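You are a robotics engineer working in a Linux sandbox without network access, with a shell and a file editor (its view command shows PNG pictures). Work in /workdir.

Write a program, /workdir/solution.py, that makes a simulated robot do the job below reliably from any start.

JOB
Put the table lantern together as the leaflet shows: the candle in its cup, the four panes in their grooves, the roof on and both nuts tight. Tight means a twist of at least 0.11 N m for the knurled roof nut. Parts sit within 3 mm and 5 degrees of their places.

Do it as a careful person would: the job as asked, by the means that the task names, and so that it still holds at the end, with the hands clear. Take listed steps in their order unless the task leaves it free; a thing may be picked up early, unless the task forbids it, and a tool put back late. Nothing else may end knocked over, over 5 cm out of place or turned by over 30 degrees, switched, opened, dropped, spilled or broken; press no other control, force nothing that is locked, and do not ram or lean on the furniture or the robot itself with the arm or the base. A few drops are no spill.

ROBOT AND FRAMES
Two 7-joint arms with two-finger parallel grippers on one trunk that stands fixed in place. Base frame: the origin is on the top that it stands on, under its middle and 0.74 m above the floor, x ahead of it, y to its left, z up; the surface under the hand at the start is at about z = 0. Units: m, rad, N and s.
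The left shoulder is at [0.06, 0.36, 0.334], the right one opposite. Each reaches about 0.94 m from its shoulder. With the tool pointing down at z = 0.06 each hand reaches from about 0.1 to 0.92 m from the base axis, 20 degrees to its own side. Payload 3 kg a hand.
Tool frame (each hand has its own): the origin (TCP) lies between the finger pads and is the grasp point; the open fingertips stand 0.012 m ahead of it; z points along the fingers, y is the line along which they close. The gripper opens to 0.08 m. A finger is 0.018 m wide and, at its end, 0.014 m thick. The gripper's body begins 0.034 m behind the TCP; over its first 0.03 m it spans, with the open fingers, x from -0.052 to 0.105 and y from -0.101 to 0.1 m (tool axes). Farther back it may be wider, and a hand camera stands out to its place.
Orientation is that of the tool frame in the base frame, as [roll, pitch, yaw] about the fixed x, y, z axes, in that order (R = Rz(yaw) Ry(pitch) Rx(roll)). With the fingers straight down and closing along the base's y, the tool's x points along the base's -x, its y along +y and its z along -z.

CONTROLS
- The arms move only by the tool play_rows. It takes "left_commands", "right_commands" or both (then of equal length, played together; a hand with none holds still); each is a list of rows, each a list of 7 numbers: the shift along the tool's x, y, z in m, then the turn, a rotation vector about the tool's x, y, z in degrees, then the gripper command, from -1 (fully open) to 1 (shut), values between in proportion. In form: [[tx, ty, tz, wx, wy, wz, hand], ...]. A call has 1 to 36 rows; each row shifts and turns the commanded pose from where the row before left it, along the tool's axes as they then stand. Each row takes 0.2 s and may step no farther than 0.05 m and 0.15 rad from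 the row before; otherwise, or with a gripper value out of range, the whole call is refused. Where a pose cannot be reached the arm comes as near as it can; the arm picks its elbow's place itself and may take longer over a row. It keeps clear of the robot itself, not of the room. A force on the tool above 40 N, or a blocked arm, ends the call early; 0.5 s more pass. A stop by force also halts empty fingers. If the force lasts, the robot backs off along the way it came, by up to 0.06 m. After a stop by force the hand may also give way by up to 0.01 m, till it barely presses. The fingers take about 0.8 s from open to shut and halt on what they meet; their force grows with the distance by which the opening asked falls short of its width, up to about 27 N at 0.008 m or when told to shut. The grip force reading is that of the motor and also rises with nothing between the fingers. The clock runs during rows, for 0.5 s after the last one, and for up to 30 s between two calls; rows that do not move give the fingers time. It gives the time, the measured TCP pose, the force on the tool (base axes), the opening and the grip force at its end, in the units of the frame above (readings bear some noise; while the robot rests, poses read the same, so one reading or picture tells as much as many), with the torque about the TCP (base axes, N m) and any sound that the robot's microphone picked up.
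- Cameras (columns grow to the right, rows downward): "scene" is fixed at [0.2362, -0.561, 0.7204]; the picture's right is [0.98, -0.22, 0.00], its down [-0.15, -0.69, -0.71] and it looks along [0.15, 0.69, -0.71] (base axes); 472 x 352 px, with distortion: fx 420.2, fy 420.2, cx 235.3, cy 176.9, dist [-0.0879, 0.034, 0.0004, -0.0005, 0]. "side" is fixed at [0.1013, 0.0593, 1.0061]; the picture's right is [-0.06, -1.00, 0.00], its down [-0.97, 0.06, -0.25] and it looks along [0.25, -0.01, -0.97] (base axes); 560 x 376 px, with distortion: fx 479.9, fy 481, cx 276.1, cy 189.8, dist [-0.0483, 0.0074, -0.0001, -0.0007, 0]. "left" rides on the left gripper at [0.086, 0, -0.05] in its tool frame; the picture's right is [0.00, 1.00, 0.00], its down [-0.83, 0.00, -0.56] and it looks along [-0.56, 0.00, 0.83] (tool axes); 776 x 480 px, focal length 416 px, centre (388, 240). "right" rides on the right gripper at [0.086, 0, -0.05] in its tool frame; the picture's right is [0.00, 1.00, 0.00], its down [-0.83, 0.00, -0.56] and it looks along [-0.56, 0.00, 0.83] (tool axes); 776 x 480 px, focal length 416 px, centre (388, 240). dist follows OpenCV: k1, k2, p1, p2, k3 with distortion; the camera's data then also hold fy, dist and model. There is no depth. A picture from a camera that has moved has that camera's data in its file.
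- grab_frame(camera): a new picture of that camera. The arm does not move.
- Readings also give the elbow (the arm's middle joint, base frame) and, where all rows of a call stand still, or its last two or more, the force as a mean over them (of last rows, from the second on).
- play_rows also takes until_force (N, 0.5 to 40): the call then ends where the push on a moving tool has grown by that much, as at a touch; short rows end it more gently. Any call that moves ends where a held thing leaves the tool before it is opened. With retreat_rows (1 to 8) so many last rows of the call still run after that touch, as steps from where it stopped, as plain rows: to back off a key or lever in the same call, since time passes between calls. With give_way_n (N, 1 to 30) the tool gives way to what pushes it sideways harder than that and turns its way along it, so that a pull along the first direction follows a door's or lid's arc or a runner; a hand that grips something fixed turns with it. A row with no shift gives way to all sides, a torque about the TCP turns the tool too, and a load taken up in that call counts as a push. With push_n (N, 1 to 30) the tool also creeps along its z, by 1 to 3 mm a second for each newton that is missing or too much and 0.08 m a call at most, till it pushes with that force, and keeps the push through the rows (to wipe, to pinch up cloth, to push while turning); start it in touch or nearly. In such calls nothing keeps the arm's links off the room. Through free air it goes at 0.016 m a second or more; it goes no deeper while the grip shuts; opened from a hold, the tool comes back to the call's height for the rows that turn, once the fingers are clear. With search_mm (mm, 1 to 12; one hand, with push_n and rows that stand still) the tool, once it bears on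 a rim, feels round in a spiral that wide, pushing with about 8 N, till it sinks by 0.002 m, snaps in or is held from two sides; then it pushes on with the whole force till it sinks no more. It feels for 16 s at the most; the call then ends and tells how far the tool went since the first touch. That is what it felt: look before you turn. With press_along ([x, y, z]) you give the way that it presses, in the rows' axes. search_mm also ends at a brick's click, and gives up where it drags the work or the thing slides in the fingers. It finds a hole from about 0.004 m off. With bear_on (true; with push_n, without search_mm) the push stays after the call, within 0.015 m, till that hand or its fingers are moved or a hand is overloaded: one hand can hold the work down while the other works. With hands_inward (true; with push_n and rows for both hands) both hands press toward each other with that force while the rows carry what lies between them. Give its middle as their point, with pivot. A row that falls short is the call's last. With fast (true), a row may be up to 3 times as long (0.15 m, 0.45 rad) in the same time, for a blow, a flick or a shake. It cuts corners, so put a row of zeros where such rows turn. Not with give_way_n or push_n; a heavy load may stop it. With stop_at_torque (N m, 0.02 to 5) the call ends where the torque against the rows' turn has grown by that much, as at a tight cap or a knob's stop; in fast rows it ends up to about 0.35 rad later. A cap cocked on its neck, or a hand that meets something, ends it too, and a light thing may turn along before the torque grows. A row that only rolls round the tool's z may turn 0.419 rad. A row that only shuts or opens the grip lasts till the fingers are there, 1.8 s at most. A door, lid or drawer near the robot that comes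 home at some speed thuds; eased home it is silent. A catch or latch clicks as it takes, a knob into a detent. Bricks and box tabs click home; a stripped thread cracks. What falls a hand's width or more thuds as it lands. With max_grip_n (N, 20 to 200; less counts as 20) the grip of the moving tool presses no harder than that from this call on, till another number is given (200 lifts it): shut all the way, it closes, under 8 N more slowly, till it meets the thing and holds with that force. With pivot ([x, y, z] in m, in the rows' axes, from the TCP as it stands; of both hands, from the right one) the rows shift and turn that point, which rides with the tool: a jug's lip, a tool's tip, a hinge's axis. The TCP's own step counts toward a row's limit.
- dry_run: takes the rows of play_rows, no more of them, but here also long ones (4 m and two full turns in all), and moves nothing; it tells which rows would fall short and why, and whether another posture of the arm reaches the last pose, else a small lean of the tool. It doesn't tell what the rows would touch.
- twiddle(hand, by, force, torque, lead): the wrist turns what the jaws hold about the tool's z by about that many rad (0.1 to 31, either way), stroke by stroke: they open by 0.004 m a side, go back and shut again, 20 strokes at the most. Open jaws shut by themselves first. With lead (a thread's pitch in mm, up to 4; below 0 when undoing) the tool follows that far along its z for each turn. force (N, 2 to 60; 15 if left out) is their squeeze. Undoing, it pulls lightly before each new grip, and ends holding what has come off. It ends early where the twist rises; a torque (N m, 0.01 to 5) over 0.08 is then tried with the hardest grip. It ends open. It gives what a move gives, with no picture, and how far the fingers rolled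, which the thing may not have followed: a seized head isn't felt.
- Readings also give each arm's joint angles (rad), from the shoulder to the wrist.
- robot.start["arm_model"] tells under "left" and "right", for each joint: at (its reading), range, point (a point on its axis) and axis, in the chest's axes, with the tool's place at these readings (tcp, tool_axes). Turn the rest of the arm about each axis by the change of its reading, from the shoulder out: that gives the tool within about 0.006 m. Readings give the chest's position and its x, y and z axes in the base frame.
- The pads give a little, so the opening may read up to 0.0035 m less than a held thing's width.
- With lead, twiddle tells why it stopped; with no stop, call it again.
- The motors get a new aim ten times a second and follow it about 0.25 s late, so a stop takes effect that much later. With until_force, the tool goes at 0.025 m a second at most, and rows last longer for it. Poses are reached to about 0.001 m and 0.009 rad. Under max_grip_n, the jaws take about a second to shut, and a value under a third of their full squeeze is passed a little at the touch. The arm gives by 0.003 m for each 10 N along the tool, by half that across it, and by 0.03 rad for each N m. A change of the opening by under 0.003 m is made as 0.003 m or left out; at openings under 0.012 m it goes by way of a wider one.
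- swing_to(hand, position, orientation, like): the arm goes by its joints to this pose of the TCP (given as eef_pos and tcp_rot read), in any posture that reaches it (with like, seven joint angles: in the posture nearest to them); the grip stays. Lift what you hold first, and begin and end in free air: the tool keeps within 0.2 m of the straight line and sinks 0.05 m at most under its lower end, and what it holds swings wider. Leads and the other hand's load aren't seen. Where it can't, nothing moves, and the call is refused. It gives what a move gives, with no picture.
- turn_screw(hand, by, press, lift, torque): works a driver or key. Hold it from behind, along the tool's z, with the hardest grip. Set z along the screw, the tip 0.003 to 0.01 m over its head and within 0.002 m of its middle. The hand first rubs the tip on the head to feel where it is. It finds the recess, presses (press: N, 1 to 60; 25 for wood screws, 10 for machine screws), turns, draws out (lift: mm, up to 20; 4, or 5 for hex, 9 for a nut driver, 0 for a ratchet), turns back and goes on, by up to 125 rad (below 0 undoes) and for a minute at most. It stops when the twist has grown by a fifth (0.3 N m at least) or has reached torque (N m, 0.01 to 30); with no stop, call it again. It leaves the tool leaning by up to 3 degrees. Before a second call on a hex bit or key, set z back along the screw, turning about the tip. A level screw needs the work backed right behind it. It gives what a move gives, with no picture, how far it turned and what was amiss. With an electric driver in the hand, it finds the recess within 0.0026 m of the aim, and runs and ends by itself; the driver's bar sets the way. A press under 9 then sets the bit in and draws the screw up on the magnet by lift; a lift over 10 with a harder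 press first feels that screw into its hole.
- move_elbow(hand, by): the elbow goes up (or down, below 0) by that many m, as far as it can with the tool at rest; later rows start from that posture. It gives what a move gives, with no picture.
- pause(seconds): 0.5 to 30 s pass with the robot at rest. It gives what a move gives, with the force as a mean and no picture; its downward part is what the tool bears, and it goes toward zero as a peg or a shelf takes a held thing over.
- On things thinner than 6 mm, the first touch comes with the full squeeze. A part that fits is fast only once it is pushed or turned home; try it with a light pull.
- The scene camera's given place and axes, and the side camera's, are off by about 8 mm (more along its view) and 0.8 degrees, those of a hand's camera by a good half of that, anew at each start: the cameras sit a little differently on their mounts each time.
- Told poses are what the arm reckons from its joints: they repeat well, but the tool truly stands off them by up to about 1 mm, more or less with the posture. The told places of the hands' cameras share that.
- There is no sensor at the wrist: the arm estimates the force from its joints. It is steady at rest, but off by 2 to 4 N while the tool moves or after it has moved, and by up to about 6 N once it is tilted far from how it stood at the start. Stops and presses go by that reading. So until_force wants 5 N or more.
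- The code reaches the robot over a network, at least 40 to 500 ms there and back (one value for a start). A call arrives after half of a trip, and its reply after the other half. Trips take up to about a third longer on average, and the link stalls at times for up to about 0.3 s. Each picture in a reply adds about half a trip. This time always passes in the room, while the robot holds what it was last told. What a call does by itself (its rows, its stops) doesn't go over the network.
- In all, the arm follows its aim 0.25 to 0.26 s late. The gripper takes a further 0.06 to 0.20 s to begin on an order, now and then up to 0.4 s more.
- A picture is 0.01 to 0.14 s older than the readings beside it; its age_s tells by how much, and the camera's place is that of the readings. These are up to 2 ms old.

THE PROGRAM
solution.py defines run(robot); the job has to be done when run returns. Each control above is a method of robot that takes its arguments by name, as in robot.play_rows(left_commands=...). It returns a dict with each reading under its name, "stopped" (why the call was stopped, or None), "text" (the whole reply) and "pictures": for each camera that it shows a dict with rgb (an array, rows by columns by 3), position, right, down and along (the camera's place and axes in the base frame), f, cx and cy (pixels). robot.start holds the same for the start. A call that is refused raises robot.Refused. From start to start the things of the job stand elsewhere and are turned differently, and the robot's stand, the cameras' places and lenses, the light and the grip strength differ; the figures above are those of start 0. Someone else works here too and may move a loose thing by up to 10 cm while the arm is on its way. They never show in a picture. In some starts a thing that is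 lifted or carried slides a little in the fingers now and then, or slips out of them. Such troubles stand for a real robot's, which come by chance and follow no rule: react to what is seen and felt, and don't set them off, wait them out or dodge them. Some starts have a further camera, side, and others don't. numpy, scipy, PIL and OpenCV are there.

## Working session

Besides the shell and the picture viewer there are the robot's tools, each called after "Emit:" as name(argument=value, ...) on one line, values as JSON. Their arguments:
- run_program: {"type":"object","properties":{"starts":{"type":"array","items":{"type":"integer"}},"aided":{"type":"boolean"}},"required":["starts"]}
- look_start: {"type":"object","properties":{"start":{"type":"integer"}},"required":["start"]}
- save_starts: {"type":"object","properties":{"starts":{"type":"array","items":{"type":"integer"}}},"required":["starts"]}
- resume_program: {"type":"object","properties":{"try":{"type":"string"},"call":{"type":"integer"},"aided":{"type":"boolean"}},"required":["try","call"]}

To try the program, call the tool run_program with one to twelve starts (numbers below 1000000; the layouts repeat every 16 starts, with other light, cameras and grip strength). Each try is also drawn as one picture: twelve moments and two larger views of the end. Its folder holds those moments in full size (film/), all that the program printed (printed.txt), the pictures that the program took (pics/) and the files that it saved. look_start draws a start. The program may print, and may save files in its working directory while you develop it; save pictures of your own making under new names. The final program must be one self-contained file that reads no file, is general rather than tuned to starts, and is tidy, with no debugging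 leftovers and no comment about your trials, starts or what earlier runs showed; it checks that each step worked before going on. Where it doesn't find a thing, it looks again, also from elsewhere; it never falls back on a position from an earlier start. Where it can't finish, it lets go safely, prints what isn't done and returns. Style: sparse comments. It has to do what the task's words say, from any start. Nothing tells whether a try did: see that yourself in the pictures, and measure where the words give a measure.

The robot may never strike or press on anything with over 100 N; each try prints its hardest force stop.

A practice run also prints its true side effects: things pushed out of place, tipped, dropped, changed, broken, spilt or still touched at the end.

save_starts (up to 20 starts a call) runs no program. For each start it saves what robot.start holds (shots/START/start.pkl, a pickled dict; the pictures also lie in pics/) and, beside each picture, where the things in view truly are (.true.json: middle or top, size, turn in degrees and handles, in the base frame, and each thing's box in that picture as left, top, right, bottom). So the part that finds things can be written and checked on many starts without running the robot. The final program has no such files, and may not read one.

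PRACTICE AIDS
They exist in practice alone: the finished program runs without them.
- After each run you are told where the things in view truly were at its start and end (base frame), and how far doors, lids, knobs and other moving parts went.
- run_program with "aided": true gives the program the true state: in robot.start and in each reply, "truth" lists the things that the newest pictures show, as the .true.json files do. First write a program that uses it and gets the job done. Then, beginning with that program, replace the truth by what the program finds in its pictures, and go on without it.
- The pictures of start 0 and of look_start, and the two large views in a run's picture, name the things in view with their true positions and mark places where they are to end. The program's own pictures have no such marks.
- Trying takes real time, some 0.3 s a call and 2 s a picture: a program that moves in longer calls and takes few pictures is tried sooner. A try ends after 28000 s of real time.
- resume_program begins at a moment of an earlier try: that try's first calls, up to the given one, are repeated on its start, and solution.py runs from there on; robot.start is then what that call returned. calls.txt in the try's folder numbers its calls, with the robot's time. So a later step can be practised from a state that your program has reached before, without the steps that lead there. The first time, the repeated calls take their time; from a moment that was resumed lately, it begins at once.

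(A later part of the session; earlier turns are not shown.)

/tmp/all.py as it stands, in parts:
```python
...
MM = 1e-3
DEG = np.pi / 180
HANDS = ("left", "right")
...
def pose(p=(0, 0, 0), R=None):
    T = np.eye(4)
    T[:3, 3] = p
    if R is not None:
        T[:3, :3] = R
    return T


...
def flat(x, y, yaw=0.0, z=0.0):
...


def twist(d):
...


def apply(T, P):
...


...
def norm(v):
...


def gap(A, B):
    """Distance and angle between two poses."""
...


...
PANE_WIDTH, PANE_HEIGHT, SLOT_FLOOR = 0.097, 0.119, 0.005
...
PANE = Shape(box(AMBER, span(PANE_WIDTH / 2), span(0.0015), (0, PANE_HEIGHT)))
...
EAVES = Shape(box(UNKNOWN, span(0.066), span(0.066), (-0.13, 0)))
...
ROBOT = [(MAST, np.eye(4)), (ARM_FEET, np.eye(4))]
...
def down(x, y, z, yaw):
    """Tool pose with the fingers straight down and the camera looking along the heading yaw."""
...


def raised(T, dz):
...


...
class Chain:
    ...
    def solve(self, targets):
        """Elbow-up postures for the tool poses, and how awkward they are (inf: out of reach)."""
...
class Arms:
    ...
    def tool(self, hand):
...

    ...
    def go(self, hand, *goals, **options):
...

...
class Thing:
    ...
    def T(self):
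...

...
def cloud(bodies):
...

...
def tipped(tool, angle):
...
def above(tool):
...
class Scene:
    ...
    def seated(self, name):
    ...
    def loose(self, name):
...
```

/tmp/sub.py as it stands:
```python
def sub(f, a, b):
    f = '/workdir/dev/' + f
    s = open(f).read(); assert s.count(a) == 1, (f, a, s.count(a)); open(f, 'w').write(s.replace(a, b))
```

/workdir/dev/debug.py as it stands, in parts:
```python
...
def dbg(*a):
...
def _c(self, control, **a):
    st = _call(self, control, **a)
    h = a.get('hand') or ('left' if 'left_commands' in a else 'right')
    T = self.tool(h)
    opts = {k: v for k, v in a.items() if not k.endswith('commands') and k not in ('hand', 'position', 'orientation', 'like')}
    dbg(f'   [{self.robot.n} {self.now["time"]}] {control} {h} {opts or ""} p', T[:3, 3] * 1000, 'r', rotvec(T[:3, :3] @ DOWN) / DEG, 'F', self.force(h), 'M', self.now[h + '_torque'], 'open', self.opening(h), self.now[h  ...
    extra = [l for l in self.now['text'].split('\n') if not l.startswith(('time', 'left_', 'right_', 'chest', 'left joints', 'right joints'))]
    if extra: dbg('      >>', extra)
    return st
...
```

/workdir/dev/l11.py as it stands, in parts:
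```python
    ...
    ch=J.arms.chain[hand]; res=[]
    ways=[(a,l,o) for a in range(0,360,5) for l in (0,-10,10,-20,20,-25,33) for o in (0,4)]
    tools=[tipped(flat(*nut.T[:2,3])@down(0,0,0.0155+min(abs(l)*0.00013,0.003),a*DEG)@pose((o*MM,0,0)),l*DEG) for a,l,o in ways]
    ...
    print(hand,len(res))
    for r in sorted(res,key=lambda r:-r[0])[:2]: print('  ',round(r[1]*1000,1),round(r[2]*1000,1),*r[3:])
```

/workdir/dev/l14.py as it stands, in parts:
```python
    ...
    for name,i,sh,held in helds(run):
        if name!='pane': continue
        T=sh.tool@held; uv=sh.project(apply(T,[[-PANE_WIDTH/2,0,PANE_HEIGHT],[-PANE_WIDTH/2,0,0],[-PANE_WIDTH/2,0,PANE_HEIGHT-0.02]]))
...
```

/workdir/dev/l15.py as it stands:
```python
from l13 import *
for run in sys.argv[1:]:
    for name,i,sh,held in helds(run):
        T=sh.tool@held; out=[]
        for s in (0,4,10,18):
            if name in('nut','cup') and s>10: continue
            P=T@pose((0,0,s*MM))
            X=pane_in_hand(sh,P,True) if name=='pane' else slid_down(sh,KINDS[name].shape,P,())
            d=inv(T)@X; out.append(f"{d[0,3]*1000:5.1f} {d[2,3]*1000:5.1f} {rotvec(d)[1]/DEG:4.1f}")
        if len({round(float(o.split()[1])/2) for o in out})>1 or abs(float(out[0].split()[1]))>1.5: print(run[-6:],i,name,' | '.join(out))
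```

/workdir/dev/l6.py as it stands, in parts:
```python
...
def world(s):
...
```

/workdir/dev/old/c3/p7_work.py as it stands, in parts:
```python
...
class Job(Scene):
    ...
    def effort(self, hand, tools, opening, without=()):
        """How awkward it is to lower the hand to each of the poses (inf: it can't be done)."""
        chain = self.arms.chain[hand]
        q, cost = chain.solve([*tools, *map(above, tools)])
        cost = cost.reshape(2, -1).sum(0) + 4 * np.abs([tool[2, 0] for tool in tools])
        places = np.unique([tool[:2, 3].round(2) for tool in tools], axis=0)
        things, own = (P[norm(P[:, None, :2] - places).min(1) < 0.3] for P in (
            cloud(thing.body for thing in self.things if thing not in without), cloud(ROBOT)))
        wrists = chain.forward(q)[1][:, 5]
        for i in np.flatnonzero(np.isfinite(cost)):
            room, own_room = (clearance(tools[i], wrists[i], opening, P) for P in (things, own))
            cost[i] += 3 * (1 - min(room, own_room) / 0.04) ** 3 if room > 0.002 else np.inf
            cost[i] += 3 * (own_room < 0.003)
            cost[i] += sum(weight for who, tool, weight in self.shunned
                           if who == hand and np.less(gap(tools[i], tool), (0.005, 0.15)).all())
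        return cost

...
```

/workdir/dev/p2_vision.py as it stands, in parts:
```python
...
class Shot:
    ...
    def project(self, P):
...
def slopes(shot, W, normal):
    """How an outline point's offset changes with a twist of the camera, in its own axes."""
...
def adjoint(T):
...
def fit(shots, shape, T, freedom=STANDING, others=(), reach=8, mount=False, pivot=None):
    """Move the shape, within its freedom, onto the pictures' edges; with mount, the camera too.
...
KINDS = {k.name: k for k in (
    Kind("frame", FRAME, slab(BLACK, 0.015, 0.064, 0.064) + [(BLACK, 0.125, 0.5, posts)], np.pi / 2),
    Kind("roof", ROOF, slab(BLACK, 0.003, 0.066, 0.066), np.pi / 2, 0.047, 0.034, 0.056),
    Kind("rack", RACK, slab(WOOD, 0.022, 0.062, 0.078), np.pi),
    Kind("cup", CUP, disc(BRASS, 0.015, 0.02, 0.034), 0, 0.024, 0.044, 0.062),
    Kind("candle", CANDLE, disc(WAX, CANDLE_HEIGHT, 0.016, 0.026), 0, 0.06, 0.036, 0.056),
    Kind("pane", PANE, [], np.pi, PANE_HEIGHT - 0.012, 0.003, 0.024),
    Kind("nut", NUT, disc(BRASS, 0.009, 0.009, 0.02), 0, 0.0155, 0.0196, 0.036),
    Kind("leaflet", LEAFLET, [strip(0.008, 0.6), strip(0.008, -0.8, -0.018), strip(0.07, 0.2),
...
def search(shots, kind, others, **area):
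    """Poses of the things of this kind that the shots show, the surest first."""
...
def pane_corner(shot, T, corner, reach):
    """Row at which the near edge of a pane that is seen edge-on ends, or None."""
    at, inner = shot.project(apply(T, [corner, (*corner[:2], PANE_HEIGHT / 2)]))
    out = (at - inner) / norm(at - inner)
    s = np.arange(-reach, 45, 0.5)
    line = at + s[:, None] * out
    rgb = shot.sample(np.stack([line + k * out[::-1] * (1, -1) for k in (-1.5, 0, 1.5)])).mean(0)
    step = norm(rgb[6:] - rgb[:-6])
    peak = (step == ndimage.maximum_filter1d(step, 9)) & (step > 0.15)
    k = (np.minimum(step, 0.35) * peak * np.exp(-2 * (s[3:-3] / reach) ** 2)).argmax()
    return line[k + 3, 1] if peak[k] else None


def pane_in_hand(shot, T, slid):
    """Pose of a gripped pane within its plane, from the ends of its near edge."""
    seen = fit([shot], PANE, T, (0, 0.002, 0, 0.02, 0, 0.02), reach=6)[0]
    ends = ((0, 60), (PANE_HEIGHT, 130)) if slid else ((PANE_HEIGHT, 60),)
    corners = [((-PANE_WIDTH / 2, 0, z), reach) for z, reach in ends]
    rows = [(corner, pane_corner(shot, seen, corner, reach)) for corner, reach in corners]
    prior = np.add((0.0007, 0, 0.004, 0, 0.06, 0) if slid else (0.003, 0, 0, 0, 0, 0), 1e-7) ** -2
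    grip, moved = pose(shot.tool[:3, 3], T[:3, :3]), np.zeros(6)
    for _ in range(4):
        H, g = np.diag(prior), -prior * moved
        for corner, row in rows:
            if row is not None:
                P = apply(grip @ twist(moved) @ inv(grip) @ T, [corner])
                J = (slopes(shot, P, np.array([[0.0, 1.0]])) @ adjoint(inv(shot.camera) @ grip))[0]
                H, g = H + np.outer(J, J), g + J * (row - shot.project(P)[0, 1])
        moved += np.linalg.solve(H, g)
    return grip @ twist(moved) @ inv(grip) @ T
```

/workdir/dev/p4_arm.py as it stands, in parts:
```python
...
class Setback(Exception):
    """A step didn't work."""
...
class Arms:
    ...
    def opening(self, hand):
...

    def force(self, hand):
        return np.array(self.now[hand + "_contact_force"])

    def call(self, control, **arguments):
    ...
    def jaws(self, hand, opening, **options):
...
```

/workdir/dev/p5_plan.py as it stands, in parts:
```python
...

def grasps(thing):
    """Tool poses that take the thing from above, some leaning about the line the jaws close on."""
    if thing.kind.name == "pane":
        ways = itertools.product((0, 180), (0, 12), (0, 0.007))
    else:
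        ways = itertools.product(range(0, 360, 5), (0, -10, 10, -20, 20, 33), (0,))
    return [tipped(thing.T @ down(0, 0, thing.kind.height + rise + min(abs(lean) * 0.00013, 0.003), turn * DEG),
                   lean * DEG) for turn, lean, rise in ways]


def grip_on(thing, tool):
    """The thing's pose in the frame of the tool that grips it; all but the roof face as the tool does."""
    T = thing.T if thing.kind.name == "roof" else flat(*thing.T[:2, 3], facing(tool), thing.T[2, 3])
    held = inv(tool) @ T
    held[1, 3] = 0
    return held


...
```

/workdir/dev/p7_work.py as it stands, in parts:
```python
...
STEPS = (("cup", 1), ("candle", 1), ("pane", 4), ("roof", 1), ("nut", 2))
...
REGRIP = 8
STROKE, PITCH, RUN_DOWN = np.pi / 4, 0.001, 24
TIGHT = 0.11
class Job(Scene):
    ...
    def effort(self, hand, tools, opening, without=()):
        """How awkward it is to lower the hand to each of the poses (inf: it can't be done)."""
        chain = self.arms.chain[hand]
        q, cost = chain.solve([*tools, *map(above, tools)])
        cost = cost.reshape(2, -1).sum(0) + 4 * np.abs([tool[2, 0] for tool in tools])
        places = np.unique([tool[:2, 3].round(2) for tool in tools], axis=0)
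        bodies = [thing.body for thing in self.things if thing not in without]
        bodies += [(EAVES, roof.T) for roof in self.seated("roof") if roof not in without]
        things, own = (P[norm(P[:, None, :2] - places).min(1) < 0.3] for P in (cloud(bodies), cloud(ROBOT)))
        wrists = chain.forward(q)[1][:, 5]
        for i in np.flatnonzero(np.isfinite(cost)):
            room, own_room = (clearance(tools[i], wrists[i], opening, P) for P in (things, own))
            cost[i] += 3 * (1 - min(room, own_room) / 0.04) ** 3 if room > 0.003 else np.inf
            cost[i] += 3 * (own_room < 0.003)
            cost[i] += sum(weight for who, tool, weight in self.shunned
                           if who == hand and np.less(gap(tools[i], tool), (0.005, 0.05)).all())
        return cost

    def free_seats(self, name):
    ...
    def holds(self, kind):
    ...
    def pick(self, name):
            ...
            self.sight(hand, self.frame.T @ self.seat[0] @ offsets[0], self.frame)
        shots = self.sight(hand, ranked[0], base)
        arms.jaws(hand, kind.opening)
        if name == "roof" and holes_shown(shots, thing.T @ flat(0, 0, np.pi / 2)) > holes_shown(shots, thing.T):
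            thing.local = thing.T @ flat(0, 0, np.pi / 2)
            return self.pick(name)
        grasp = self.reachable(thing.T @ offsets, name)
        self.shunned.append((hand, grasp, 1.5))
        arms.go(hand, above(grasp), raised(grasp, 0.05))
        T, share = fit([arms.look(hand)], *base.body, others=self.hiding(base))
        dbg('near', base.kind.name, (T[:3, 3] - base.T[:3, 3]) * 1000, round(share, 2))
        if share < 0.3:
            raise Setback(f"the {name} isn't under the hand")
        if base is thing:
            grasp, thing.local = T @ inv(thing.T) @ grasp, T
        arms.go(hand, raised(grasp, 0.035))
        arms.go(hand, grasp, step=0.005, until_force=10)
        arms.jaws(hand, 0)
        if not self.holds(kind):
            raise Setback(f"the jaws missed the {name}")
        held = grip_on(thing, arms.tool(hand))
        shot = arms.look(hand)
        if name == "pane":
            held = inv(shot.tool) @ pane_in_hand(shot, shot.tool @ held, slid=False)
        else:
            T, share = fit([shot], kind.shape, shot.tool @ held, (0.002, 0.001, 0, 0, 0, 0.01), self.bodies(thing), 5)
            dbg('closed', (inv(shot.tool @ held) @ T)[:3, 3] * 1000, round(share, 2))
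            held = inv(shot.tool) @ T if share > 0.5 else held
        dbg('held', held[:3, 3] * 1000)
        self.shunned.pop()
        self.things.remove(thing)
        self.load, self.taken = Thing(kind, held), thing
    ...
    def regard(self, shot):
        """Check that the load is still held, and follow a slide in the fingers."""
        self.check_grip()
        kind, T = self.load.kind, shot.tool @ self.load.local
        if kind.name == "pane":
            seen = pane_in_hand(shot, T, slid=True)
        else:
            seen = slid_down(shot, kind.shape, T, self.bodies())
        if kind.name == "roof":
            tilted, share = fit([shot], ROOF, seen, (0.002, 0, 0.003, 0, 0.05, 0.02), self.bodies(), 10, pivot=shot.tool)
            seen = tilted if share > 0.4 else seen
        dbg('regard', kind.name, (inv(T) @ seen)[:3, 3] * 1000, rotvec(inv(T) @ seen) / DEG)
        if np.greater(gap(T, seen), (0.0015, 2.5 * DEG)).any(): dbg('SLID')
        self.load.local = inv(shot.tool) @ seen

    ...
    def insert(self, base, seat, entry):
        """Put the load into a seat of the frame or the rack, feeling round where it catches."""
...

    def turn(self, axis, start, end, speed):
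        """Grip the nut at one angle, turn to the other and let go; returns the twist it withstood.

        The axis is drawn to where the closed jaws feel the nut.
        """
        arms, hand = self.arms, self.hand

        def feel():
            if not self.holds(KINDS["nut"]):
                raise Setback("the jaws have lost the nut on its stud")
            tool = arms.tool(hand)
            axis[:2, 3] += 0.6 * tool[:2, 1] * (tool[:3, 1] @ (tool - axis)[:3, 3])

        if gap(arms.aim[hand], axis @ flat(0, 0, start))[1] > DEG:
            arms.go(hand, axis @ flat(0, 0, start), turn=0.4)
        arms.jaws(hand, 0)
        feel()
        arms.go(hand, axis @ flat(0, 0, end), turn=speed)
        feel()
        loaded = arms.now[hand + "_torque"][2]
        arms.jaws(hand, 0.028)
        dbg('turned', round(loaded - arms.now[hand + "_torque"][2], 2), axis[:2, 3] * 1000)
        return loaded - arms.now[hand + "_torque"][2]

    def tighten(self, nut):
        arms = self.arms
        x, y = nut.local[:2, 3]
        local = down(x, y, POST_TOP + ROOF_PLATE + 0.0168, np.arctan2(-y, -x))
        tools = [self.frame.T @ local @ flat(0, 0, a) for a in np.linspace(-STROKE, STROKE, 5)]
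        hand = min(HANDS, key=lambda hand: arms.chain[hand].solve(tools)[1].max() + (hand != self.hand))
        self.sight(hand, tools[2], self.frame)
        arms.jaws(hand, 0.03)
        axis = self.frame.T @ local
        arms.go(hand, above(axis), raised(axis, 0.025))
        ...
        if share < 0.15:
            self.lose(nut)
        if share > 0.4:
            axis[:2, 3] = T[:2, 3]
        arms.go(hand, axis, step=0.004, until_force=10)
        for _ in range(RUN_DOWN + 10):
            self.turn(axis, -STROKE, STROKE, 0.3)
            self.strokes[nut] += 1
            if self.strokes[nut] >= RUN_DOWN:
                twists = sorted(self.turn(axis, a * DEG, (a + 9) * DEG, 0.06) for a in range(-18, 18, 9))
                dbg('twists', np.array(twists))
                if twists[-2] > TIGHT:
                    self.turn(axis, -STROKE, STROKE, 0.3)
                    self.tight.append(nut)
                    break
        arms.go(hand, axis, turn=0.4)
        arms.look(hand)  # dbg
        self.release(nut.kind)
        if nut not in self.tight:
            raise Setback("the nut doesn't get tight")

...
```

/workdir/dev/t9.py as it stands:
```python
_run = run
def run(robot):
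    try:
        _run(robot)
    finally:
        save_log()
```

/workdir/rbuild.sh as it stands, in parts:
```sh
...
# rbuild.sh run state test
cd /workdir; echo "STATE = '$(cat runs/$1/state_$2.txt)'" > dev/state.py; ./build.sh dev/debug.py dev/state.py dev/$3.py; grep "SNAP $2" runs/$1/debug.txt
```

```bash
cd /workdir && python3 - <<'E'
import sys; sys.path.insert(0,'/tmp')
from sub import sub
V='p2_vision.py'
s=open('dev/'+V).read()
s=s[:s.index('def pane_in_hand')]+'''def pane_in_hand(shot, T, freedom, ends=(PANE_HEIGHT,), reach=60):
    """Pose of a gripped pane within its plane, from the ends of its near edge."""
    seen = fit([shot], PANE, T, (0, 0.002, 0, 0.02, 0, 0.02), reach=6)[0] if 0 in ends else T
    corners = [(-PANE_WIDTH / 2, 0, z) for z in ends]
    rows = [pane_corner(shot, seen, corner, reach) for corner in corners]
    prior = np.add(freedom, 1e-7) ** -2
    grip, moved = pose(shot.tool[:3, 3], T[:3, :3]), np.zeros(6)
    for _ in range(4):
        H, g = np.diag(prior), -prior * moved
        for corner, row in zip(corners, rows):
            if row is not None:
                P = apply(grip @ twist(moved) @ inv(grip) @ T, [corner])
                J = (slopes(shot, P, np.array([[0.0, 1.0]])) @ adjoint(inv(shot.camera) @ grip))[0]
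                H, g = H + np.outer(J, J), g + J * (row - shot.project(P)[0, 1])
        moved += np.linalg.solve(H, g)
    return grip @ twist(moved) @ inv(grip) @ T

'''
open('dev/'+V,'w').write(s)
W='p7_work.py'
sub(W,'''            seen = pane_in_hand(shot, T, slid=True)
''','''            seen = pane_in_hand(shot, T, (0, 0, 0.01, 0, 0, 0), reach=130)
            seen = pane_in_hand(shot, seen, (0.0007, 0, 0.004, 0, 0.06, 0), (0, PANE_HEIGHT))
''')
sub(W,'shot.tool @ held, slid=False)','shot.tool @ held, (0.003, 0, 0, 0, 0, 0))')
sub('l15.py',"pane_in_hand(sh,P,True)","pane_in_hand(sh,pane_in_hand(sh,P,(0,0,0.01,0,0,0),reach=130),(0.0007,0,0.004,0,0.06,0),(0,PANE_HEIGHT))")
sub('l15.py',"if name in('nut','cup') and s>10: continue","if name!='pane': continue")
sub('l15.py',"if len({round(float(o.split()[1])/2) for o in out})>1 or abs(float(out[0].split()[1]))>1.5:","if out and np.ptp([float(o.split()[1]) for o in out])>1.5:")
sub('l15.py',"(0,4,10,18)","(0,4,8,13)")
sub('l11.py',"(0,-10,10,-20,20,-25,33) for o in (0,4)","(-15,-20,-25) for o in (0,4,8)")
sub('l11.py',"[:2]: print","[:4]: print")
E
cd dev; python3 l15.py 027_start10 025_start{1,2,3,4}; python3 l11.py 10 170,-62 4
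```

```text
tart10 27 pane  -0.6  -0.2  0.3 |  -0.6  -0.1  0.3 |  -0.7  -0.1  0.3 |  -3.6  11.3  2.1
tart10 28 pane  -0.8  -0.1  0.4 |  -0.8  -0.1  0.4 |  -0.8  -0.1  0.4 |   1.0  17.3 -0.6
tart10 33 pane  -0.5  -0.0  0.3 |  -0.5  -0.1  0.3 |  -0.5  -0.0  0.3 |  -4.1  14.5  2.5
tart10 39 pane  -0.6  -0.3  0.3 |  -0.6  -0.2  0.3 |  -0.6  -0.2  0.3 |  -3.6  11.9  2.1
tart10 45 pane  -0.5   0.1  0.3 |  -0.5   0.1  0.2 |  -0.5   0.1  0.3 |  -3.4  11.8  2.0
tart10 46 pane  -0.5   0.4  0.3 |  -0.7   0.3  0.3 |  -0.7   0.3  0.3 |   1.6  15.0 -1.0
start1 27 pane  -0.3  -0.5  0.2 |  -0.3  -0.5  0.2 |  -0.3  -0.5  0.2 |  -3.1  10.3  1.8
start1 33 pane  -0.3  -0.4  0.2 |  -0.3  -0.4  0.2 |  -0.3  -0.4  0.2 |  -3.4  11.5  2.0
start1 45 pane  -0.5  -0.5  0.3 |  -0.5  -0.5  0.3 |  -3.7  11.4  2.0 |  -3.7  11.4  2.0
start1 46 pane  -0.7  -0.6  0.3 |  -0.7  -0.5  0.3 |  -3.8  11.3  2.1 |  -3.8  11.3  2.1
start2 27 pane  -0.7  -0.9  0.4 |  -0.7  -0.9  0.4 |  -0.7  -0.9  0.4 |  -3.5   8.9  2.0
start2 28 pane  -0.9  -0.8  0.5 |  -0.9  -0.9  0.5 |  -0.9  -0.9  0.5 |   1.4  15.2 -0.9
start2 37 pane  -0.5  -0.6  0.3 |  -3.3   8.2  1.9 |  -3.3   8.2  1.9 |  -3.3   8.2  1.9
start2 38 pane  -0.9  -0.8  0.5 |  -3.5   8.1  2.0 |  -3.5   8.1  2.0 |  -3.4   8.1  2.0
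start2 43 pane  -0.5  -0.8  0.3 |  -0.5  -0.7  0.3 |  -4.2  13.4  2.4 |  -4.2  13.4  2.4
start2 44 pane  -0.7  -0.9  0.4 |  -0.7  -0.8  0.4 |   1.4  10.9 -0.8 |   1.4  10.9 -0.8
start3 33 pane  -0.7  -0.2  0.4 |  -0.7  -0.2  0.4 |  -0.9  -0.2  0.5 |  -5.3  13.8  3.3
start3 34 pane  -0.7  -0.2  0.4 |  -0.7  -0.2  0.4 |  -0.7  -0.2  0.4 |  -0.7  16.6  0.5
start3 39 pane  -0.5  -0.5  0.3 |  -0.5  -0.4  0.3 |  -0.5  -0.4  0.3 |  -4.1  14.3  2.5
start3 40 pane  -0.7  -0.4  0.4 |  -0.7  -0.3  0.4 |  -0.7  -0.4  0.4 |   0.5  17.5 -0.3
start3 45 pane  -0.7  -0.5  0.4 |  -0.7  -0.4  0.4 |  -0.7  -0.4  0.4 |  -4.1  14.0  2.5
start3 46 pane  -0.7  -0.3  0.4 |  -0.7  -0.2  0.4 |  -0.7  -0.2  0.4 |   0.9  17.9 -0.5
start3 51 pane  -0.9  -0.8  0.5 |  -0.9  -0.8  0.5 |  -0.9  -0.8  0.5 |  -4.4  10.8  2.6
start4 36 pane  -1.2  -0.8  0.6 |  -1.2  -0.9  0.6 |  -3.5   7.5  2.0 |  -4.3  10.0  2.5
start4 37 pane  -1.2  -0.7  0.6 |  -1.2  -0.7  0.6 |  -3.5   7.5  2.0 |  -4.3  10.0  2.5
start4 39 pane  -0.5  -0.8  0.3 |  -0.5  -0.8  0.2 |  -2.9   7.8  1.7 |  -3.6  10.4  2.1
start4 40 pane  -0.5  -0.7  0.3 |  -0.5  -0.7  0.3 |  -3.0   7.7  1.7 |  -3.8  10.3  2.2
start4 45 pane  -0.9  -0.4  0.4 |  -0.9  -0.4  0.4 |  -3.5   8.7  2.0 |  -3.5   8.7  2.0
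start4 46 pane  -1.0  -0.5  0.5 |  -1.0  -0.5  0.5 |   1.4  11.7 -0.8 |   1.4  11.7 -0.8
[-69.24 -91.64   0.  ]
left 499
   3.1 4.6 (285, -20, 8) [0.52 0.06]
   2.9 4.3 (290, -20, 8) [0.51 0.06]
   2.7 3.3 (305, -25, 0) [0.91 0.12]
   2.6 3.3 (305, -20, 8) [0.39 0.06]
right 543
   3.1 5.7 (280, -25, 8) [0.1  0.56]
   3.1 4.6 (285, -20, 8) [0.2  1.01]
   2.3 2.5 (285, -25, 4) [0.16 0.89]
   2.1 11.0 (275, -25, 8) [0.05 0.33]
```

```bash
cd /workdir/dev && sed -i 's/s = np.arange(-reach, 45, 0.5)/s = np.arange(-reach, 25, 0.5)/' p2_vision.py && cat > l16.py <<'E'
from l6 import *
lib.dbg=lambda *a:None
J=world(10)
for name,count in STEPS[:4]:
    for th in J.loose(name):
        th.local=J.free_seats(name)[0][0]; th.on=J.frame
nut=min(J.loose('nut'),key=lambda t:norm(t.T[:2,3]-(0.17,-0.06)))
P0=np.vstack([cloud(t.body for t in J.things if t is not nut),cloud([(EAVES,r.T) for r in J.seated('roof')])])
for a,l,o in ((285,-20,4),(295,-20,4),(300,-25,4),(275,-25,4),(20,-20,4),(30,-25,4),(0,-25,4),(115,20,0)):
  for nm,PP in (('things',P0),('own',cloud(ROBOT))):
    tool=tipped(flat(*nut.T[:2,3])@down(0,0,0.0181,a*DEG)@pose((o*MM,0,0)),l*DEG)
    y=0.018
    columns = [(0, 0, 0.023, 0.103, -0.034), (0, 0, 0.03, 0.098, -0.07), (0.0275, 0, 0.0795, 0.017, -0.043),(0, 0, 0.046, 0.026, -0.102), (0, -0.026, 0.038, 0.068, -0.102)]
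    for s in (-1, 1): columns += [(0, s * (y + 0.0075), 0.011, 0.0075, 0.012), (0, s * (y + 0.014), 0.014, 0.014, -0.012)]
    P=apply(inv(tool),PP); out=[]
    for c in columns:
        d=np.column_stack([np.abs(P[:, :2] - c[:2]) - c[2:4], P[:, 2] - c[4]]); e=norm(np.maximum(0, d)) + np.minimum(0, d.max(1)); out.append(round(e.min()*1000))
    print(a,l,o,nm,out,[J.arms.chain[h].solve([tool,above(tool)])[1] for h in HANDS] if nm=='own' else '')
E
python3 l16.py
```

```text
285 -20 4 things [7, 9, 3, 7, 15, 41, 43, 1, 5] 
285 -20 4 own [8, 8, 77, 73, 9, 76, 62, 125, 124] [array([0.48, 0.05]), array([0.2 , 1.04])]
295 -20 4 things [9, 13, 1, 11, 19, 38, 41, 3, 9] 
295 -20 4 own [24, 17, 55, 60, 9, 69, 57, 115, 114] [array([0.45, 0.05]), array([0.39,  inf])]
300 -25 4 things [14, 21, 4, 22, 29, 37, 40, 5, 12] 
300 -25 4 own [19, 14, 44, 49, 6, 61, 49, 104, 103] [array([1.08, 0.14]), array([0.39,  inf])]
275 -25 4 things [7, 11, 8, 13, 20, 43, 44, -1, 5] 
275 -25 4 own [11, 16, 41, 86, 19, 82, 69, 133, 133] [array([1.19, 0.15]), array([0.05, 0.34])]
20 -20 4 things [-3, -2, 0, 16, 4, 6, 8, 32, 35] 
20 -20 4 own [-2, 3, 47, 53, 41, 107, 105, 66, 55] [array([ inf, 0.77]), array([2.53, 0.68])]
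30 -25 4 things [-12, -6, 3, 20, -1, 3, 5, 35, 38] 
30 -25 4 own [7, 4, 69, 67, 51, 114, 101, 65, 52] [array([inf, inf]), array([2.75, 1.37])]
0 -25 4 things [24, 32, 5, 32, 40, 16, 23, 25, 30] 
0 -25 4 own [-22, -29, 4, 12, -4, 56, 56, 5, -8] [array([ inf, 0.16]), array([1.57, 0.46])]
115 20 0 things [7, 9, -15, 7, 15, 1, 5, 37, 39] 
115 20 0 own [27, 20, 67, 62, 51, 117, 115, 71, 59] [array([0.42, 0.04]), array([0.23, 0.02])]
```

```bash
cd /workdir && python3 - <<'E'
import sys; sys.path.insert(0,'/tmp')
from sub import sub
s=open('dev/p5_plan.py').read()
a=s.index('def grasps'); b=s.index('def grip_on')
s=s[:a]+'''def grasps(thing):
    """Tool poses that take the thing from above, some leaning about the line the jaws close on."""
    if thing.kind.name == "pane":
        ways = itertools.product((0, 180), (0, 12), (0, 0.007))
    else:
        ways = itertools.product(range(0, 360, 5), (0, -10, 10, -20, 20, -25, 33), (0,))
    return [tipped(thing.T @ down(0, 0, thing.kind.height + rise, turn * DEG)
                   @ pose((-0.2 * lean * MM, 0, -min(0.13 * abs(lean), 3) * MM)), lean * DEG)
            for turn, lean, rise in ways]


'''+s[b:]
open('dev/p5_plan.py','w').write(s)
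sub('p2_vision.py','0.0155, 0.0196, 0.036)','0.0155, 0.0196, 0.029)')
W='p7_work.py'
sub(W,'if room > 0.003 else','if room > 0.002 else')
sub(W,'''        arms.go(hand, above(grasp), raised(grasp, 0.05))
''','''        arms.go(hand, above(grasp), raised(grasp, 0.12))
        arms.go(hand, raised(grasp, 0.05), step=0.005, until_force=10)
''')
sub(W,'''        arms.go(hand, raised(grasp, 0.035))
        arms.go(hand, grasp, step=0.005, until_force=10)
''','''        arms.go(hand, raised(grasp, 0.04), grasp, step=0.005, until_force=10)
''')
E
grep '^turned\|^twists' runs/027_start10/debug.txt | awk '/^turned/{printf "%s ",$2} /^twists/{print "\n"$0}'; echo; grep '^twists' -B19 runs/027_start10/debug.txt | tail -20 | ./show.sh 140; cd dev; OMP_NUM_THREADS=1 python3 l6.py 0 10 > /tmp/a & OMP_NUM_THREADS=1 python3 l6.py 13 11; wait; cat /tmp/a
```

```text
0.02 0.0 0.01 -0.01 -0.01 -0.02 -0.02 -0.01 0.03 0.0 0.11 -0.01 -0.01 -0.05 -0.04 -0.09 -0.07 -0.09 0.12 -0.01 0.0 -0.16 -0.02 -0.02 0.0 0.1 0.13 0.16 
twists [0.   0.1  0.13 0.16]
0.01 0.04 -0.22 -0.02 0.15 0.0 -0.14 0.0 -0.01 -0.03 -0.02 -0.12 0.0 0.0 -0.12 -0.13 0.06 -0.08 0.02 0.0 -0.01 -0.01 -0.1 0.04 0.15 0.1 0.01 0.08 0.11 
twists [0.01 0.08 0.1  0.11]
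-0.07 0.1 0.07 0.0 0.15 
twists [0.   0.07 0.1  0.15]
-0.09 0.16 0.0 -0.04 0.13 
twists [-0.04  0.    0.13  0.16]
-0.06 
 [588 1075.9] left p [209.3 -83.4 158.1] r [ 0.1 0.08 -83.23] F [-1.7 1.7 0.9] M [-0.19, -0.01, -0.04] open 0.0278 0.0 
turned -0.09 [209.19 -82.74]
 [589 1077.2] left p [209.4 -83.3 158.1] r [ 0.09 -0.02 -19.57] F [-0.6 1.4 0.8] M [-0.1, -0.04, 0.13] open 0.0278 0.1 
 [590 1078.6] left p [209.7 -82.9 158.1] r [ 0.09 -0.02 -19.8 ] F [-0.7 2.9 -0.3] M [-0.18, -0.11, 0.17] open 0.0187 20.9 
 [591 1079.9] left p [209.6 -83. 158.1] r [ -0.02 0.01 -28.8 ] F [-1.2 1.4 1.8] M [-0.06, -0.08, 0.38] open 0.0192 20.9 
 [592 1081.3] left p [209.6 -83. 158. ] r [ 0.03 -0.01 -28.97] F [-1.1 0.3 1.4] M [-0.03, -0.1, 0.22] open 0.0281 0.1 
turned 0.16 [209.18 -82.75]
 [593 1082.7] left p [209.6 -83. 158. ] r [ -0.03 0.01 -28.91] F [-1.1 0.5 1.7] M [-0.12, -0.05, 0.24] open 0.0192 20.6 
 [594 1084.0] left p [209.5 -82.9 158. ] r [ 0.03 -0.01 -37.91] F [-0.6 0.3 -0.3] M [-0.06, -0.19, 0.13] open 0.0192 21.2 
 [595 1085.3] left p [209.5 -82.9 158. ] r [ 0.03 -0.01 -37.91] F [-0.7 0.1 -0.5] M [-0.09, -0.16, 0.13] open 0.0281 0.0 
turned 0.0 [209.21 -82.72]
 [596 1086.7] left p [209.5 -83. 158. ] r [ 0.03 -0.01 -37.91] F [-0.8 -0.3 -0.6] M [0.0, -0.23, 0.13] open 0.0192 21.6 
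 [597 1088.0] left p [209.6 -83.1 158. ] r [ 0.02 -0.01 -47.3 ] F [-1. 1.2 2.7] M [-0.21, -0.16, -0.01] open 0.0187 20.7 
 [598 1089.3] left p [209.6 -83.1 157.9] r [ 0.02 -0.01 -47.3 ] F [-0.8 1. 1.4] M [-0.28, -0.13, 0.03] open 0.0278 0.2 
turned -0.04 [209.21 -82.71]
 [599 1091.1] left p [209.6 -83.1 157.9] r [ 0.03 -0.01 -47.42] F [-0.7 1.1 1.5] M [-0.29, -0.11, 0.02] open 0.0187 20.7 
 [600 1092.4] left p [209.5 -83.1 158. ] r [ 0.09 0.09 -55.61] F [-0.5 1. 0. ] M [-0.1, -0.03, 0.26] open 0.0187 20.9 
 [601 1093.7] left p [209.4 -83.1 157.9] r [ 0.02 0.12 -56.18] F [-0.4 1.4 0.1] M [-0.11, -0.12, 0.13] open 0.0286 0.1 
turned 0.13 [209.23 -82.7 ]
twists [-0.04 0. 0.13 0.16]
13 cup r 1.1+1.4 | can r 0.0+0.4 | pan l 0.0+0.6 | pan l 0.0+0.6 | pan l 0.1+0.6 | pan l 0.2+0.6 | roo l 0.2+0.0 | nut r 0.0+1.4 | nut r 3.8+2.8 L20 30s
11 cup r 0.4+1.8 | can r 0.1+0.8 | pan r 0.5+0.7 | pan r 0.2+1.2 | pan l 0.9+0.6 | pan l 1.4+1.4 L-12 | roo r 0.0+0.5 | nut r 0.3+1.5 | nut l 4.3+2.0 L10 30s
0 cup r 0.4+1.7 | can l 0.0+0.3 | pan l 0.0+0.6 | pan l 0.5+0.6 | pan r 0.1+0.6 | pan r 0.3+0.6 | roo r 0.5+0.0 | nut r 0.5+1.4 | nut r 4.0+2.8 L20 42s
10 cup l 1.9+1.4 | can l 1.9+0.3 | pan l 0.1+0.6 | pan l 0.2+0.6 | pan l 0.5+0.6 | pan l 0.6+0.6 | roo l 1.1+0.0 | nut l 1.9+2.0 L10 | nut l 5.2+3.0 L25 40s
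```

```bash
cd /workdir && cat > dev/tw.py <<'E'
import re,sys
for run in sys.argv[1:]:
    L=open(f'runs/{run}/debug.txt').read().split('\n'); out=[]
    for i,l in enumerate(L):
        if l.startswith('near nut'): out.append('\n')
        if l.startswith('turned'):
            o=[float(re.search(r'open (\S+)',x).group(1))*1000 for x in L[i-3:i-1]]
            a=[float(re.search(r' r \[ *\S+ +\S+ +([-\d.]+)',x).group(1)) for x in L[i-3:i-1]]
            out.append(f"{'*' if abs(a[1]-a[0])<20 else ''}{o[0]:.1f}>{o[1]:.1f}({l.split()[1]})")
    print(run,' '.join(out))
E
python3 dev/tw.py 027_start10; ls runs | tail -32 | tr '\n' ' '
```

```text
027_start10 
 
 19.0>18.7(0.02) 19.5>19.5(0.0) 18.7>18.7(0.01) 19.5>19.5(-0.01) 18.7>18.7(-0.01) 19.5>19.5(-0.02) 18.7>18.7(-0.02) 19.5>19.5(-0.01) 18.7>18.7(0.03) 19.5>19.5(0.0) 18.7>18.7(0.11) 19.2>19.2(-0.01) 18.7>18.7(-0.01) 19.2>19.2(-0.05) 18.7>18.7(-0.04) 19.2>19.2(-0.09) 18.7>18.7(-0.07) 19.2>19.2(-0.09) 18.7>18.7(0.12) 19.2>19.2(-0.01) 18.7>18.7(0.0) 19.2>19.2(-0.16) 18.7>18.7(-0.02) 19.2>19.2(-0.02) *19.0>18.7(0.0) *18.7>18.7(0.1) *18.7>18.7(0.13) *18.7>19.0(0.16) 19.2>18.7(0.01) 
 
 19.5>19.5(0.04) 18.7>18.7(-0.22) 19.5>19.5(-0.02) 18.7>18.7(0.15) 19.5>19.5(0.0) 18.7>18.7(-0.14) 19.5>19.5(0.0) 18.7>18.7(-0.01) 19.5>19.5(-0.03) 18.7>18.7(-0.02) 19.5>19.5(-0.12) 18.7>18.7(0.0) 19.2>19.2(0.0) 18.7>18.7(-0.12) 19.2>19.2(-0.13) 18.7>18.7(0.06) 19.2>19.2(-0.08) 18.7>18.7(0.02) 19.2>19.2(0.0) 18.7>18.7(-0.01) 19.2>19.2(-0.01) 18.7>18.7(-0.1) 19.2>19.2(0.04) 18.7>18.7(0.15) *19.0>19.2(0.1) *19.2>19.0(0.01) *19.0>18.7(0.08) *18.7>18.7(0.11) 19.2>19.0(-0.07) *18.7>19.2(0.1) *19.2>19.2(0.07) *19.2>18.7(0.0) *18.7>18.7(0.15) 19.2>19.0(-0.09) *18.7>19.2(0.16) *19.2>19.2(0.0) *19.2>18.7(-0.04) *18.7>18.7(0.13) 19.2>19.0(-0.06)
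004_start0 004_start11 005_start6 006_start6 007_start1 007_start11 008_start0 009_start0 010_start0 011_start0 012_start0 013_start0 014_start0 015_start0 016_start0 017_start0 018_start0 019_start0 020_start0 021_start0 022_start8 023_start0 023_start14 023_start5 024_start5 025_start1 025_start2 025_start3 025_start4 026_start11 027_start10 027_start2 
```

```bash
cd /workdir && python3 - <<'E'
import sys; sys.path.insert(0,'/tmp')
from sub import sub
W='p7_work.py'
s=open('dev/'+W).read()
a=s.index('    def turn('); b=s.index('    def tighten(')
s=s[:a]+'''    def turn(self, axis, start, end, speed):
        """Grip the nut at one angle, turn to the other and let go.

        Returns the twist it withstood and its width at both angles. The axis is drawn to where
        the closed jaws feel the nut.
        """
        arms, hand = self.arms, self.hand

        def feel():
            if not self.holds(KINDS["nut"]):
                raise Setback("the jaws have lost the nut on its stud")
            tool = arms.tool(hand)
            axis[:2, 3] += 0.6 * tool[:2, 1] * (tool[:3, 1] @ (tool - axis)[:3, 3])
            return arms.opening(hand)

        if gap(arms.aim[hand], axis @ flat(0, 0, start))[1] > DEG:
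            arms.go(hand, axis @ flat(0, 0, start), turn=0.4)
        arms.jaws(hand, 0)
        first = feel()
        arms.go(hand, axis @ flat(0, 0, end), turn=speed)
        last, loaded = feel(), arms.twist(hand)
        arms.jaws(hand, 0.028)
        dbg('turned', round(loaded - arms.twist(hand), 2), axis[:2, 3] * 1000)
        return loaded - arms.twist(hand), first, last

    def withstands(self, axis):
        """Whether the nut takes the twist asked for, while its knurls force the slipping jaws apart."""
        felt = np.array([self.turn(axis, a * DEG, (a + 9) * DEG, 0.06) for a in range(-27, 27, 9)])
        widths = felt[:, 1:].ravel()
        dbg('twists', felt[:, 0], widths * 1000)
        return felt[:, 0].max() > TIGHT and (widths - np.minimum.accumulate(widths)).max() > 0.0004

'''+s[b:]
open('dev/'+W,'w').write(s)
sub(W,'''            if self.strokes[nut] >= RUN_DOWN:
                twists = sorted(self.turn(axis, a * DEG, (a + 9) * DEG, 0.06) for a in range(-18, 18, 9))
                dbg('twists', np.array(twists))
                if twists[-2] > TIGHT:
                    self.turn(axis, -STROKE, STROKE, 0.3)
                    self.tight.append(nut)
                    break
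''','''            if self.strokes[nut] >= RUN_DOWN and self.withstands(axis):
                self.turn(axis, -STROKE, STROKE, 0.3)
                self.tight.append(nut)
                break
''')
sub(W,'np.pi / 4, 0.001, 24','np.pi / 4, 0.001, 25')
sub('p4_arm.py','''    def force(self, hand):
        return np.array(self.now[hand + "_contact_force"])
''','''    def twist(self, hand):
        return self.now[hand + "_torque"][2]
''')
sub('debug.py',"self.force(h)","np.array(self.now[h + '_contact_force'])")
E
./build.sh dev/debug.py dev/t9.py
```

```text
(no output)
```

Emit:
run_program(starts=[2,26,27,23], aided=true)

```text
start 2: the program ran to its end; ended at 502 s after 261 calls; force stops 0; side effects: none; picture: runs/028_start2/film.png
truly, at the start (base frame, m): candle cup middle [0.388, -0.184, 0.013], turned 62.0 degrees; lantern candle middle [0.215, 0.141, 0.039], turned 120.0 degrees; amber pane middle [0.203, -0.315, 0.065], turned -105.0 degrees; amber pane middle [0.242, -0.326, 0.065], turned -105.0 degrees; amber pane middle [0.281, -0.337, 0.065], turned -105.0 degrees; amber pane middle [0.323, -0.348, 0.065], turned -105.0 degrees; lantern roof middle [0.392, 0.211, 0.029], turned -129.0 degrees; knurled roof nut middle [0.14, 0.009, 0.007], turned -73.0 degrees; knurled roof nut middle [0.088, -0.016, 0.007], turned -19.0 degrees; leaflet middle [0.633, -0.094, 0.133], turned -88.0 degrees; pane rack middle [0.263, -0.332, 0.013], turned -105.0 degrees; reserved sign middle [0.737, -0.541, 0.025], turned -85.0 degrees
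truly, at the end (base frame, m): candle cup middle [0.308, -0.074, 0.031], turned -75.0 degrees; lantern candle middle [0.309, -0.074, 0.061], turned -119.0 degrees; amber pane middle [0.203, -0.315, 0.065], turned -105.0 degrees; amber pane middle [0.36, -0.07, 0.078], turned -85.0 degrees; amber pane middle [0.313, -0.126, 0.078], turned 5.0 degrees; amber pane middle [0.256, -0.078, 0.078], turned -85.0 degrees; lantern roof middle [0.392, 0.211, 0.029], turned -129.0 degrees; knurled roof nut middle [0.14, 0.009, 0.007], turned -73.0 degrees; knurled roof nut middle [0.088, -0.016, 0.007], turned -19.0 degrees
the left arm stopped: stopped in row 3 (left hand): the held thing left the tool; the commanded pose is now the measured one
the left arm doesn't reach the pane this way
the left arm doesn't reach the pane this way
the left arm doesn't reach the pane this way
the left arm doesn't reach the pane this way
the left arm doesn't reach the pane this way
the left arm doesn't reach the pane this way
the left arm doesn't reach the pane this way
Gave up: the left arm doesn't reach the pane this way. Not done: pane (1 of 4), roof (1 of 1), nut (2 of 2).

start 26: the program ran to its end; ended at 1115 s after 580 calls; force stops 0; side effects: none; picture: runs/028_start26/film.png
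truly, at the start (base frame, m): candle cup middle [0.109, 0.015, 0.013], turned -33.0 degrees; lantern candle middle [0.144, -0.227, 0.039], turned 35.0 degrees; amber pane middle [0.235, -0.297, 0.065], turned -109.0 degrees; amber pane middle [0.273, -0.31, 0.065], turned -109.0 degrees; amber pane middle [0.31, -0.323, 0.065], turned -109.0 degrees; amber pane middle [0.351, -0.337, 0.065], turned -109.0 degrees; lantern roof middle [0.273, 0.13, 0.029], turned -88.0 degrees; knurled roof nut middle [0.366, -0.035, 0.007], turned -56.0 degrees; knurled roof nut middle [0.17, -0.062, 0.007], turned -162.0 degrees; leaflet middle [0.562, -0.054, 0.133], turned -103.0 degrees; pane rack middle [0.293, -0.317, 0.013], turned -109.0 degrees; reserved sign middle [0.672, -0.613, 0.025], turned -88.0 degrees
truly, at the end (base frame, m): candle cup middle [0.264, -0.127, 0.031], turned 108.0 degrees; lantern candle middle [0.263, -0.128, 0.061], turned -54.0 degrees; amber pane middle [0.266, -0.179, 0.078], turned 2.0 degrees; amber pane middle [0.316, -0.126, 0.078], turned -88.0 degrees; amber pane middle [0.212, -0.129, 0.078], turned -88.0 degrees; amber pane middle [0.263, -0.076, 0.078], turned -178.0 degrees; lantern roof middle [0.265, -0.128, 0.167], turned -88.0 degrees; knurled roof nut middle [0.208, -0.075, 0.148], turned -30.0 degrees; knurled roof nut middle [0.32, -0.179, 0.148], turned 15.0 degrees
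The lantern is assembled.

start 27: the program ran to its end; ended at 520 s after 209 calls; force stops 0; side effects: none; picture: runs/028_start27/film.png
truly, at the start (base frame, m): candle cup middle [0.454, -0.128, 0.013], turned -65.0 degrees; lantern candle middle [0.382, 0.01, 0.039], turned -87.0 degrees; amber pane middle [0.359, -0.377, 0.065], turned -34.0 degrees; amber pane middle [0.381, -0.343, 0.065], turned -34.0 degrees; amber pane middle [0.404, -0.31, 0.065], turned -34.0 degrees; amber pane middle [0.428, -0.274, 0.065], turned -34.0 degrees; lantern roof middle [0.211, 0.228, 0.029], turned -168.0 degrees; knurled roof nut middle [-0.006, 0.078, 0.007], turned -55.0 degrees; knurled roof nut middle [0.162, 0.055, 0.007], turned -36.0 degrees; leaflet middle [0.589, 0.055, 0.133], turned -55.0 degrees; pane rack middle [0.393, -0.325, 0.013], turned -34.0 degrees; lantern frame middle [0.298, -0.105, 0.076], turned -50.0 degrees
truly, at the end (base frame, m): candle cup middle [0.298, -0.105, 0.031], turned 136.0 degrees; lantern candle middle [0.298, -0.105, 0.061], turned 78.0 degrees; amber pane middle [0.265, -0.066, 0.078], turned -139.0 degrees; amber pane middle [0.258, -0.139, 0.078], turned -50.0 degrees; amber pane middle [0.338, -0.071, 0.078], turned -50.0 degrees; amber pane middle [0.332, -0.144, 0.078], turned -140.0 degrees; lantern roof middle [0.211, 0.228, 0.029], turned -168.0 degrees; knurled roof nut middle [-0.006, 0.078, 0.007], turned -55.0 degrees; knurled roof nut middle [0.162, 0.055, 0.007], turned -36.0 degrees
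a place is out of the right arm's reach
a place is out of the right arm's reach
a place is out of the right arm's reach
a place is out of the right arm's reach
a place is out of the right arm's reach
a place is out of the right arm's reach
a place is out of the right arm's reach
a place is out of the right arm's reach
Gave up: a place is out of the right arm's reach. Not done: roof (1 of 1), nut (2 of 2).

start 23: the program ran to its end; ended at 193 s after 103 calls; force stops 0; side effects: none; picture: runs/028_start23/film.png
truly, at the start (base frame, m): candle cup middle [0.109, -0.003, 0.013], turned -60.0 degrees; lantern candle middle [0.097, 0.2, 0.039], turned 174.0 degrees; amber pane middle [0.309, -0.211, 0.065], turned -83.0 degrees; amber pane middle [0.349, -0.206, 0.065], turned -83.0 degrees; amber pane middle [0.388, -0.2, 0.065], turned -83.0 degrees; amber pane middle [0.432, -0.195, 0.065], turned -83.0 degrees; lantern roof middle [0.322, 0.176, 0.029], turned -72.0 degrees; knurled roof nut middle [0.396, -0.03, 0.007], turned -31.0 degrees; knurled roof nut middle [0.164, 0.169, 0.007], turned -152.0 degrees; leaflet middle [0.617, -0.051, 0.133], turned -81.0 degrees; pane rack middle [0.37, -0.203, 0.013], turned -83.0 degrees; lantern frame middle [0.289, -0.065, 0.076], turned -84.0 degrees; ashtray middle [0.628, 0.471, 0.018], turned -84.0 degrees; reserved sign middle [0.726, -0.524, 0.025], turned -84.0 degrees
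truly, at the end (base frame, m): candle cup middle [0.289, -0.064, 0.031], turned 36.0 degrees; lantern candle middle [0.097, 0.2, 0.039], turned 174.0 degrees; amber pane middle [0.309, -0.211, 0.065], turned -83.0 degrees; amber pane middle [0.349, -0.206, 0.065], turned -83.0 degrees; amber pane middle [0.388, -0.2, 0.065], turned -83.0 degrees; amber pane middle [0.432, -0.195, 0.065], turned -83.0 degrees; lantern roof middle [0.322, 0.176, 0.029], turned -72.0 degrees; knurled roof nut middle [0.396, -0.03, 0.007], turned -31.0 degrees; knurled roof nut middle [0.164, 0.169, 0.007], turned -152.0 degrees; lantern frame middle [0.289, -0.065, 0.076], turned -84.0 degrees
the right arm stopped: fell short
the right arm stopped: fell short
the right arm stopped: fell short
the right arm stopped: fell short
the right arm stopped: fell short
the right arm stopped: fell short
the right arm stopped: fell short
the right arm stopped: fell short
Gave up: the right arm stopped: fell short. Not done: candle (1 of 1), pane (4 of 4), roof (1 of 1), nut (2 of 2).
the left arm stopped: stopped in row 1 (left hand): the arm was blocked (arm near the other arm); the commanded pose is now the measured one
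the left arm stopped: stopped in row 5 (left hand): the arm was blocked (arm near the other arm); the commanded pose is now the measured one
the left arm stopped: stopped in row 2 (left hand): the arm was blocked (arm near the other arm); the commanded pose is now the measured one
the left arm stopped: stopped in row 2 (left hand): the arm was blocked (arm near the other arm); the commanded pose is now the measured one
```

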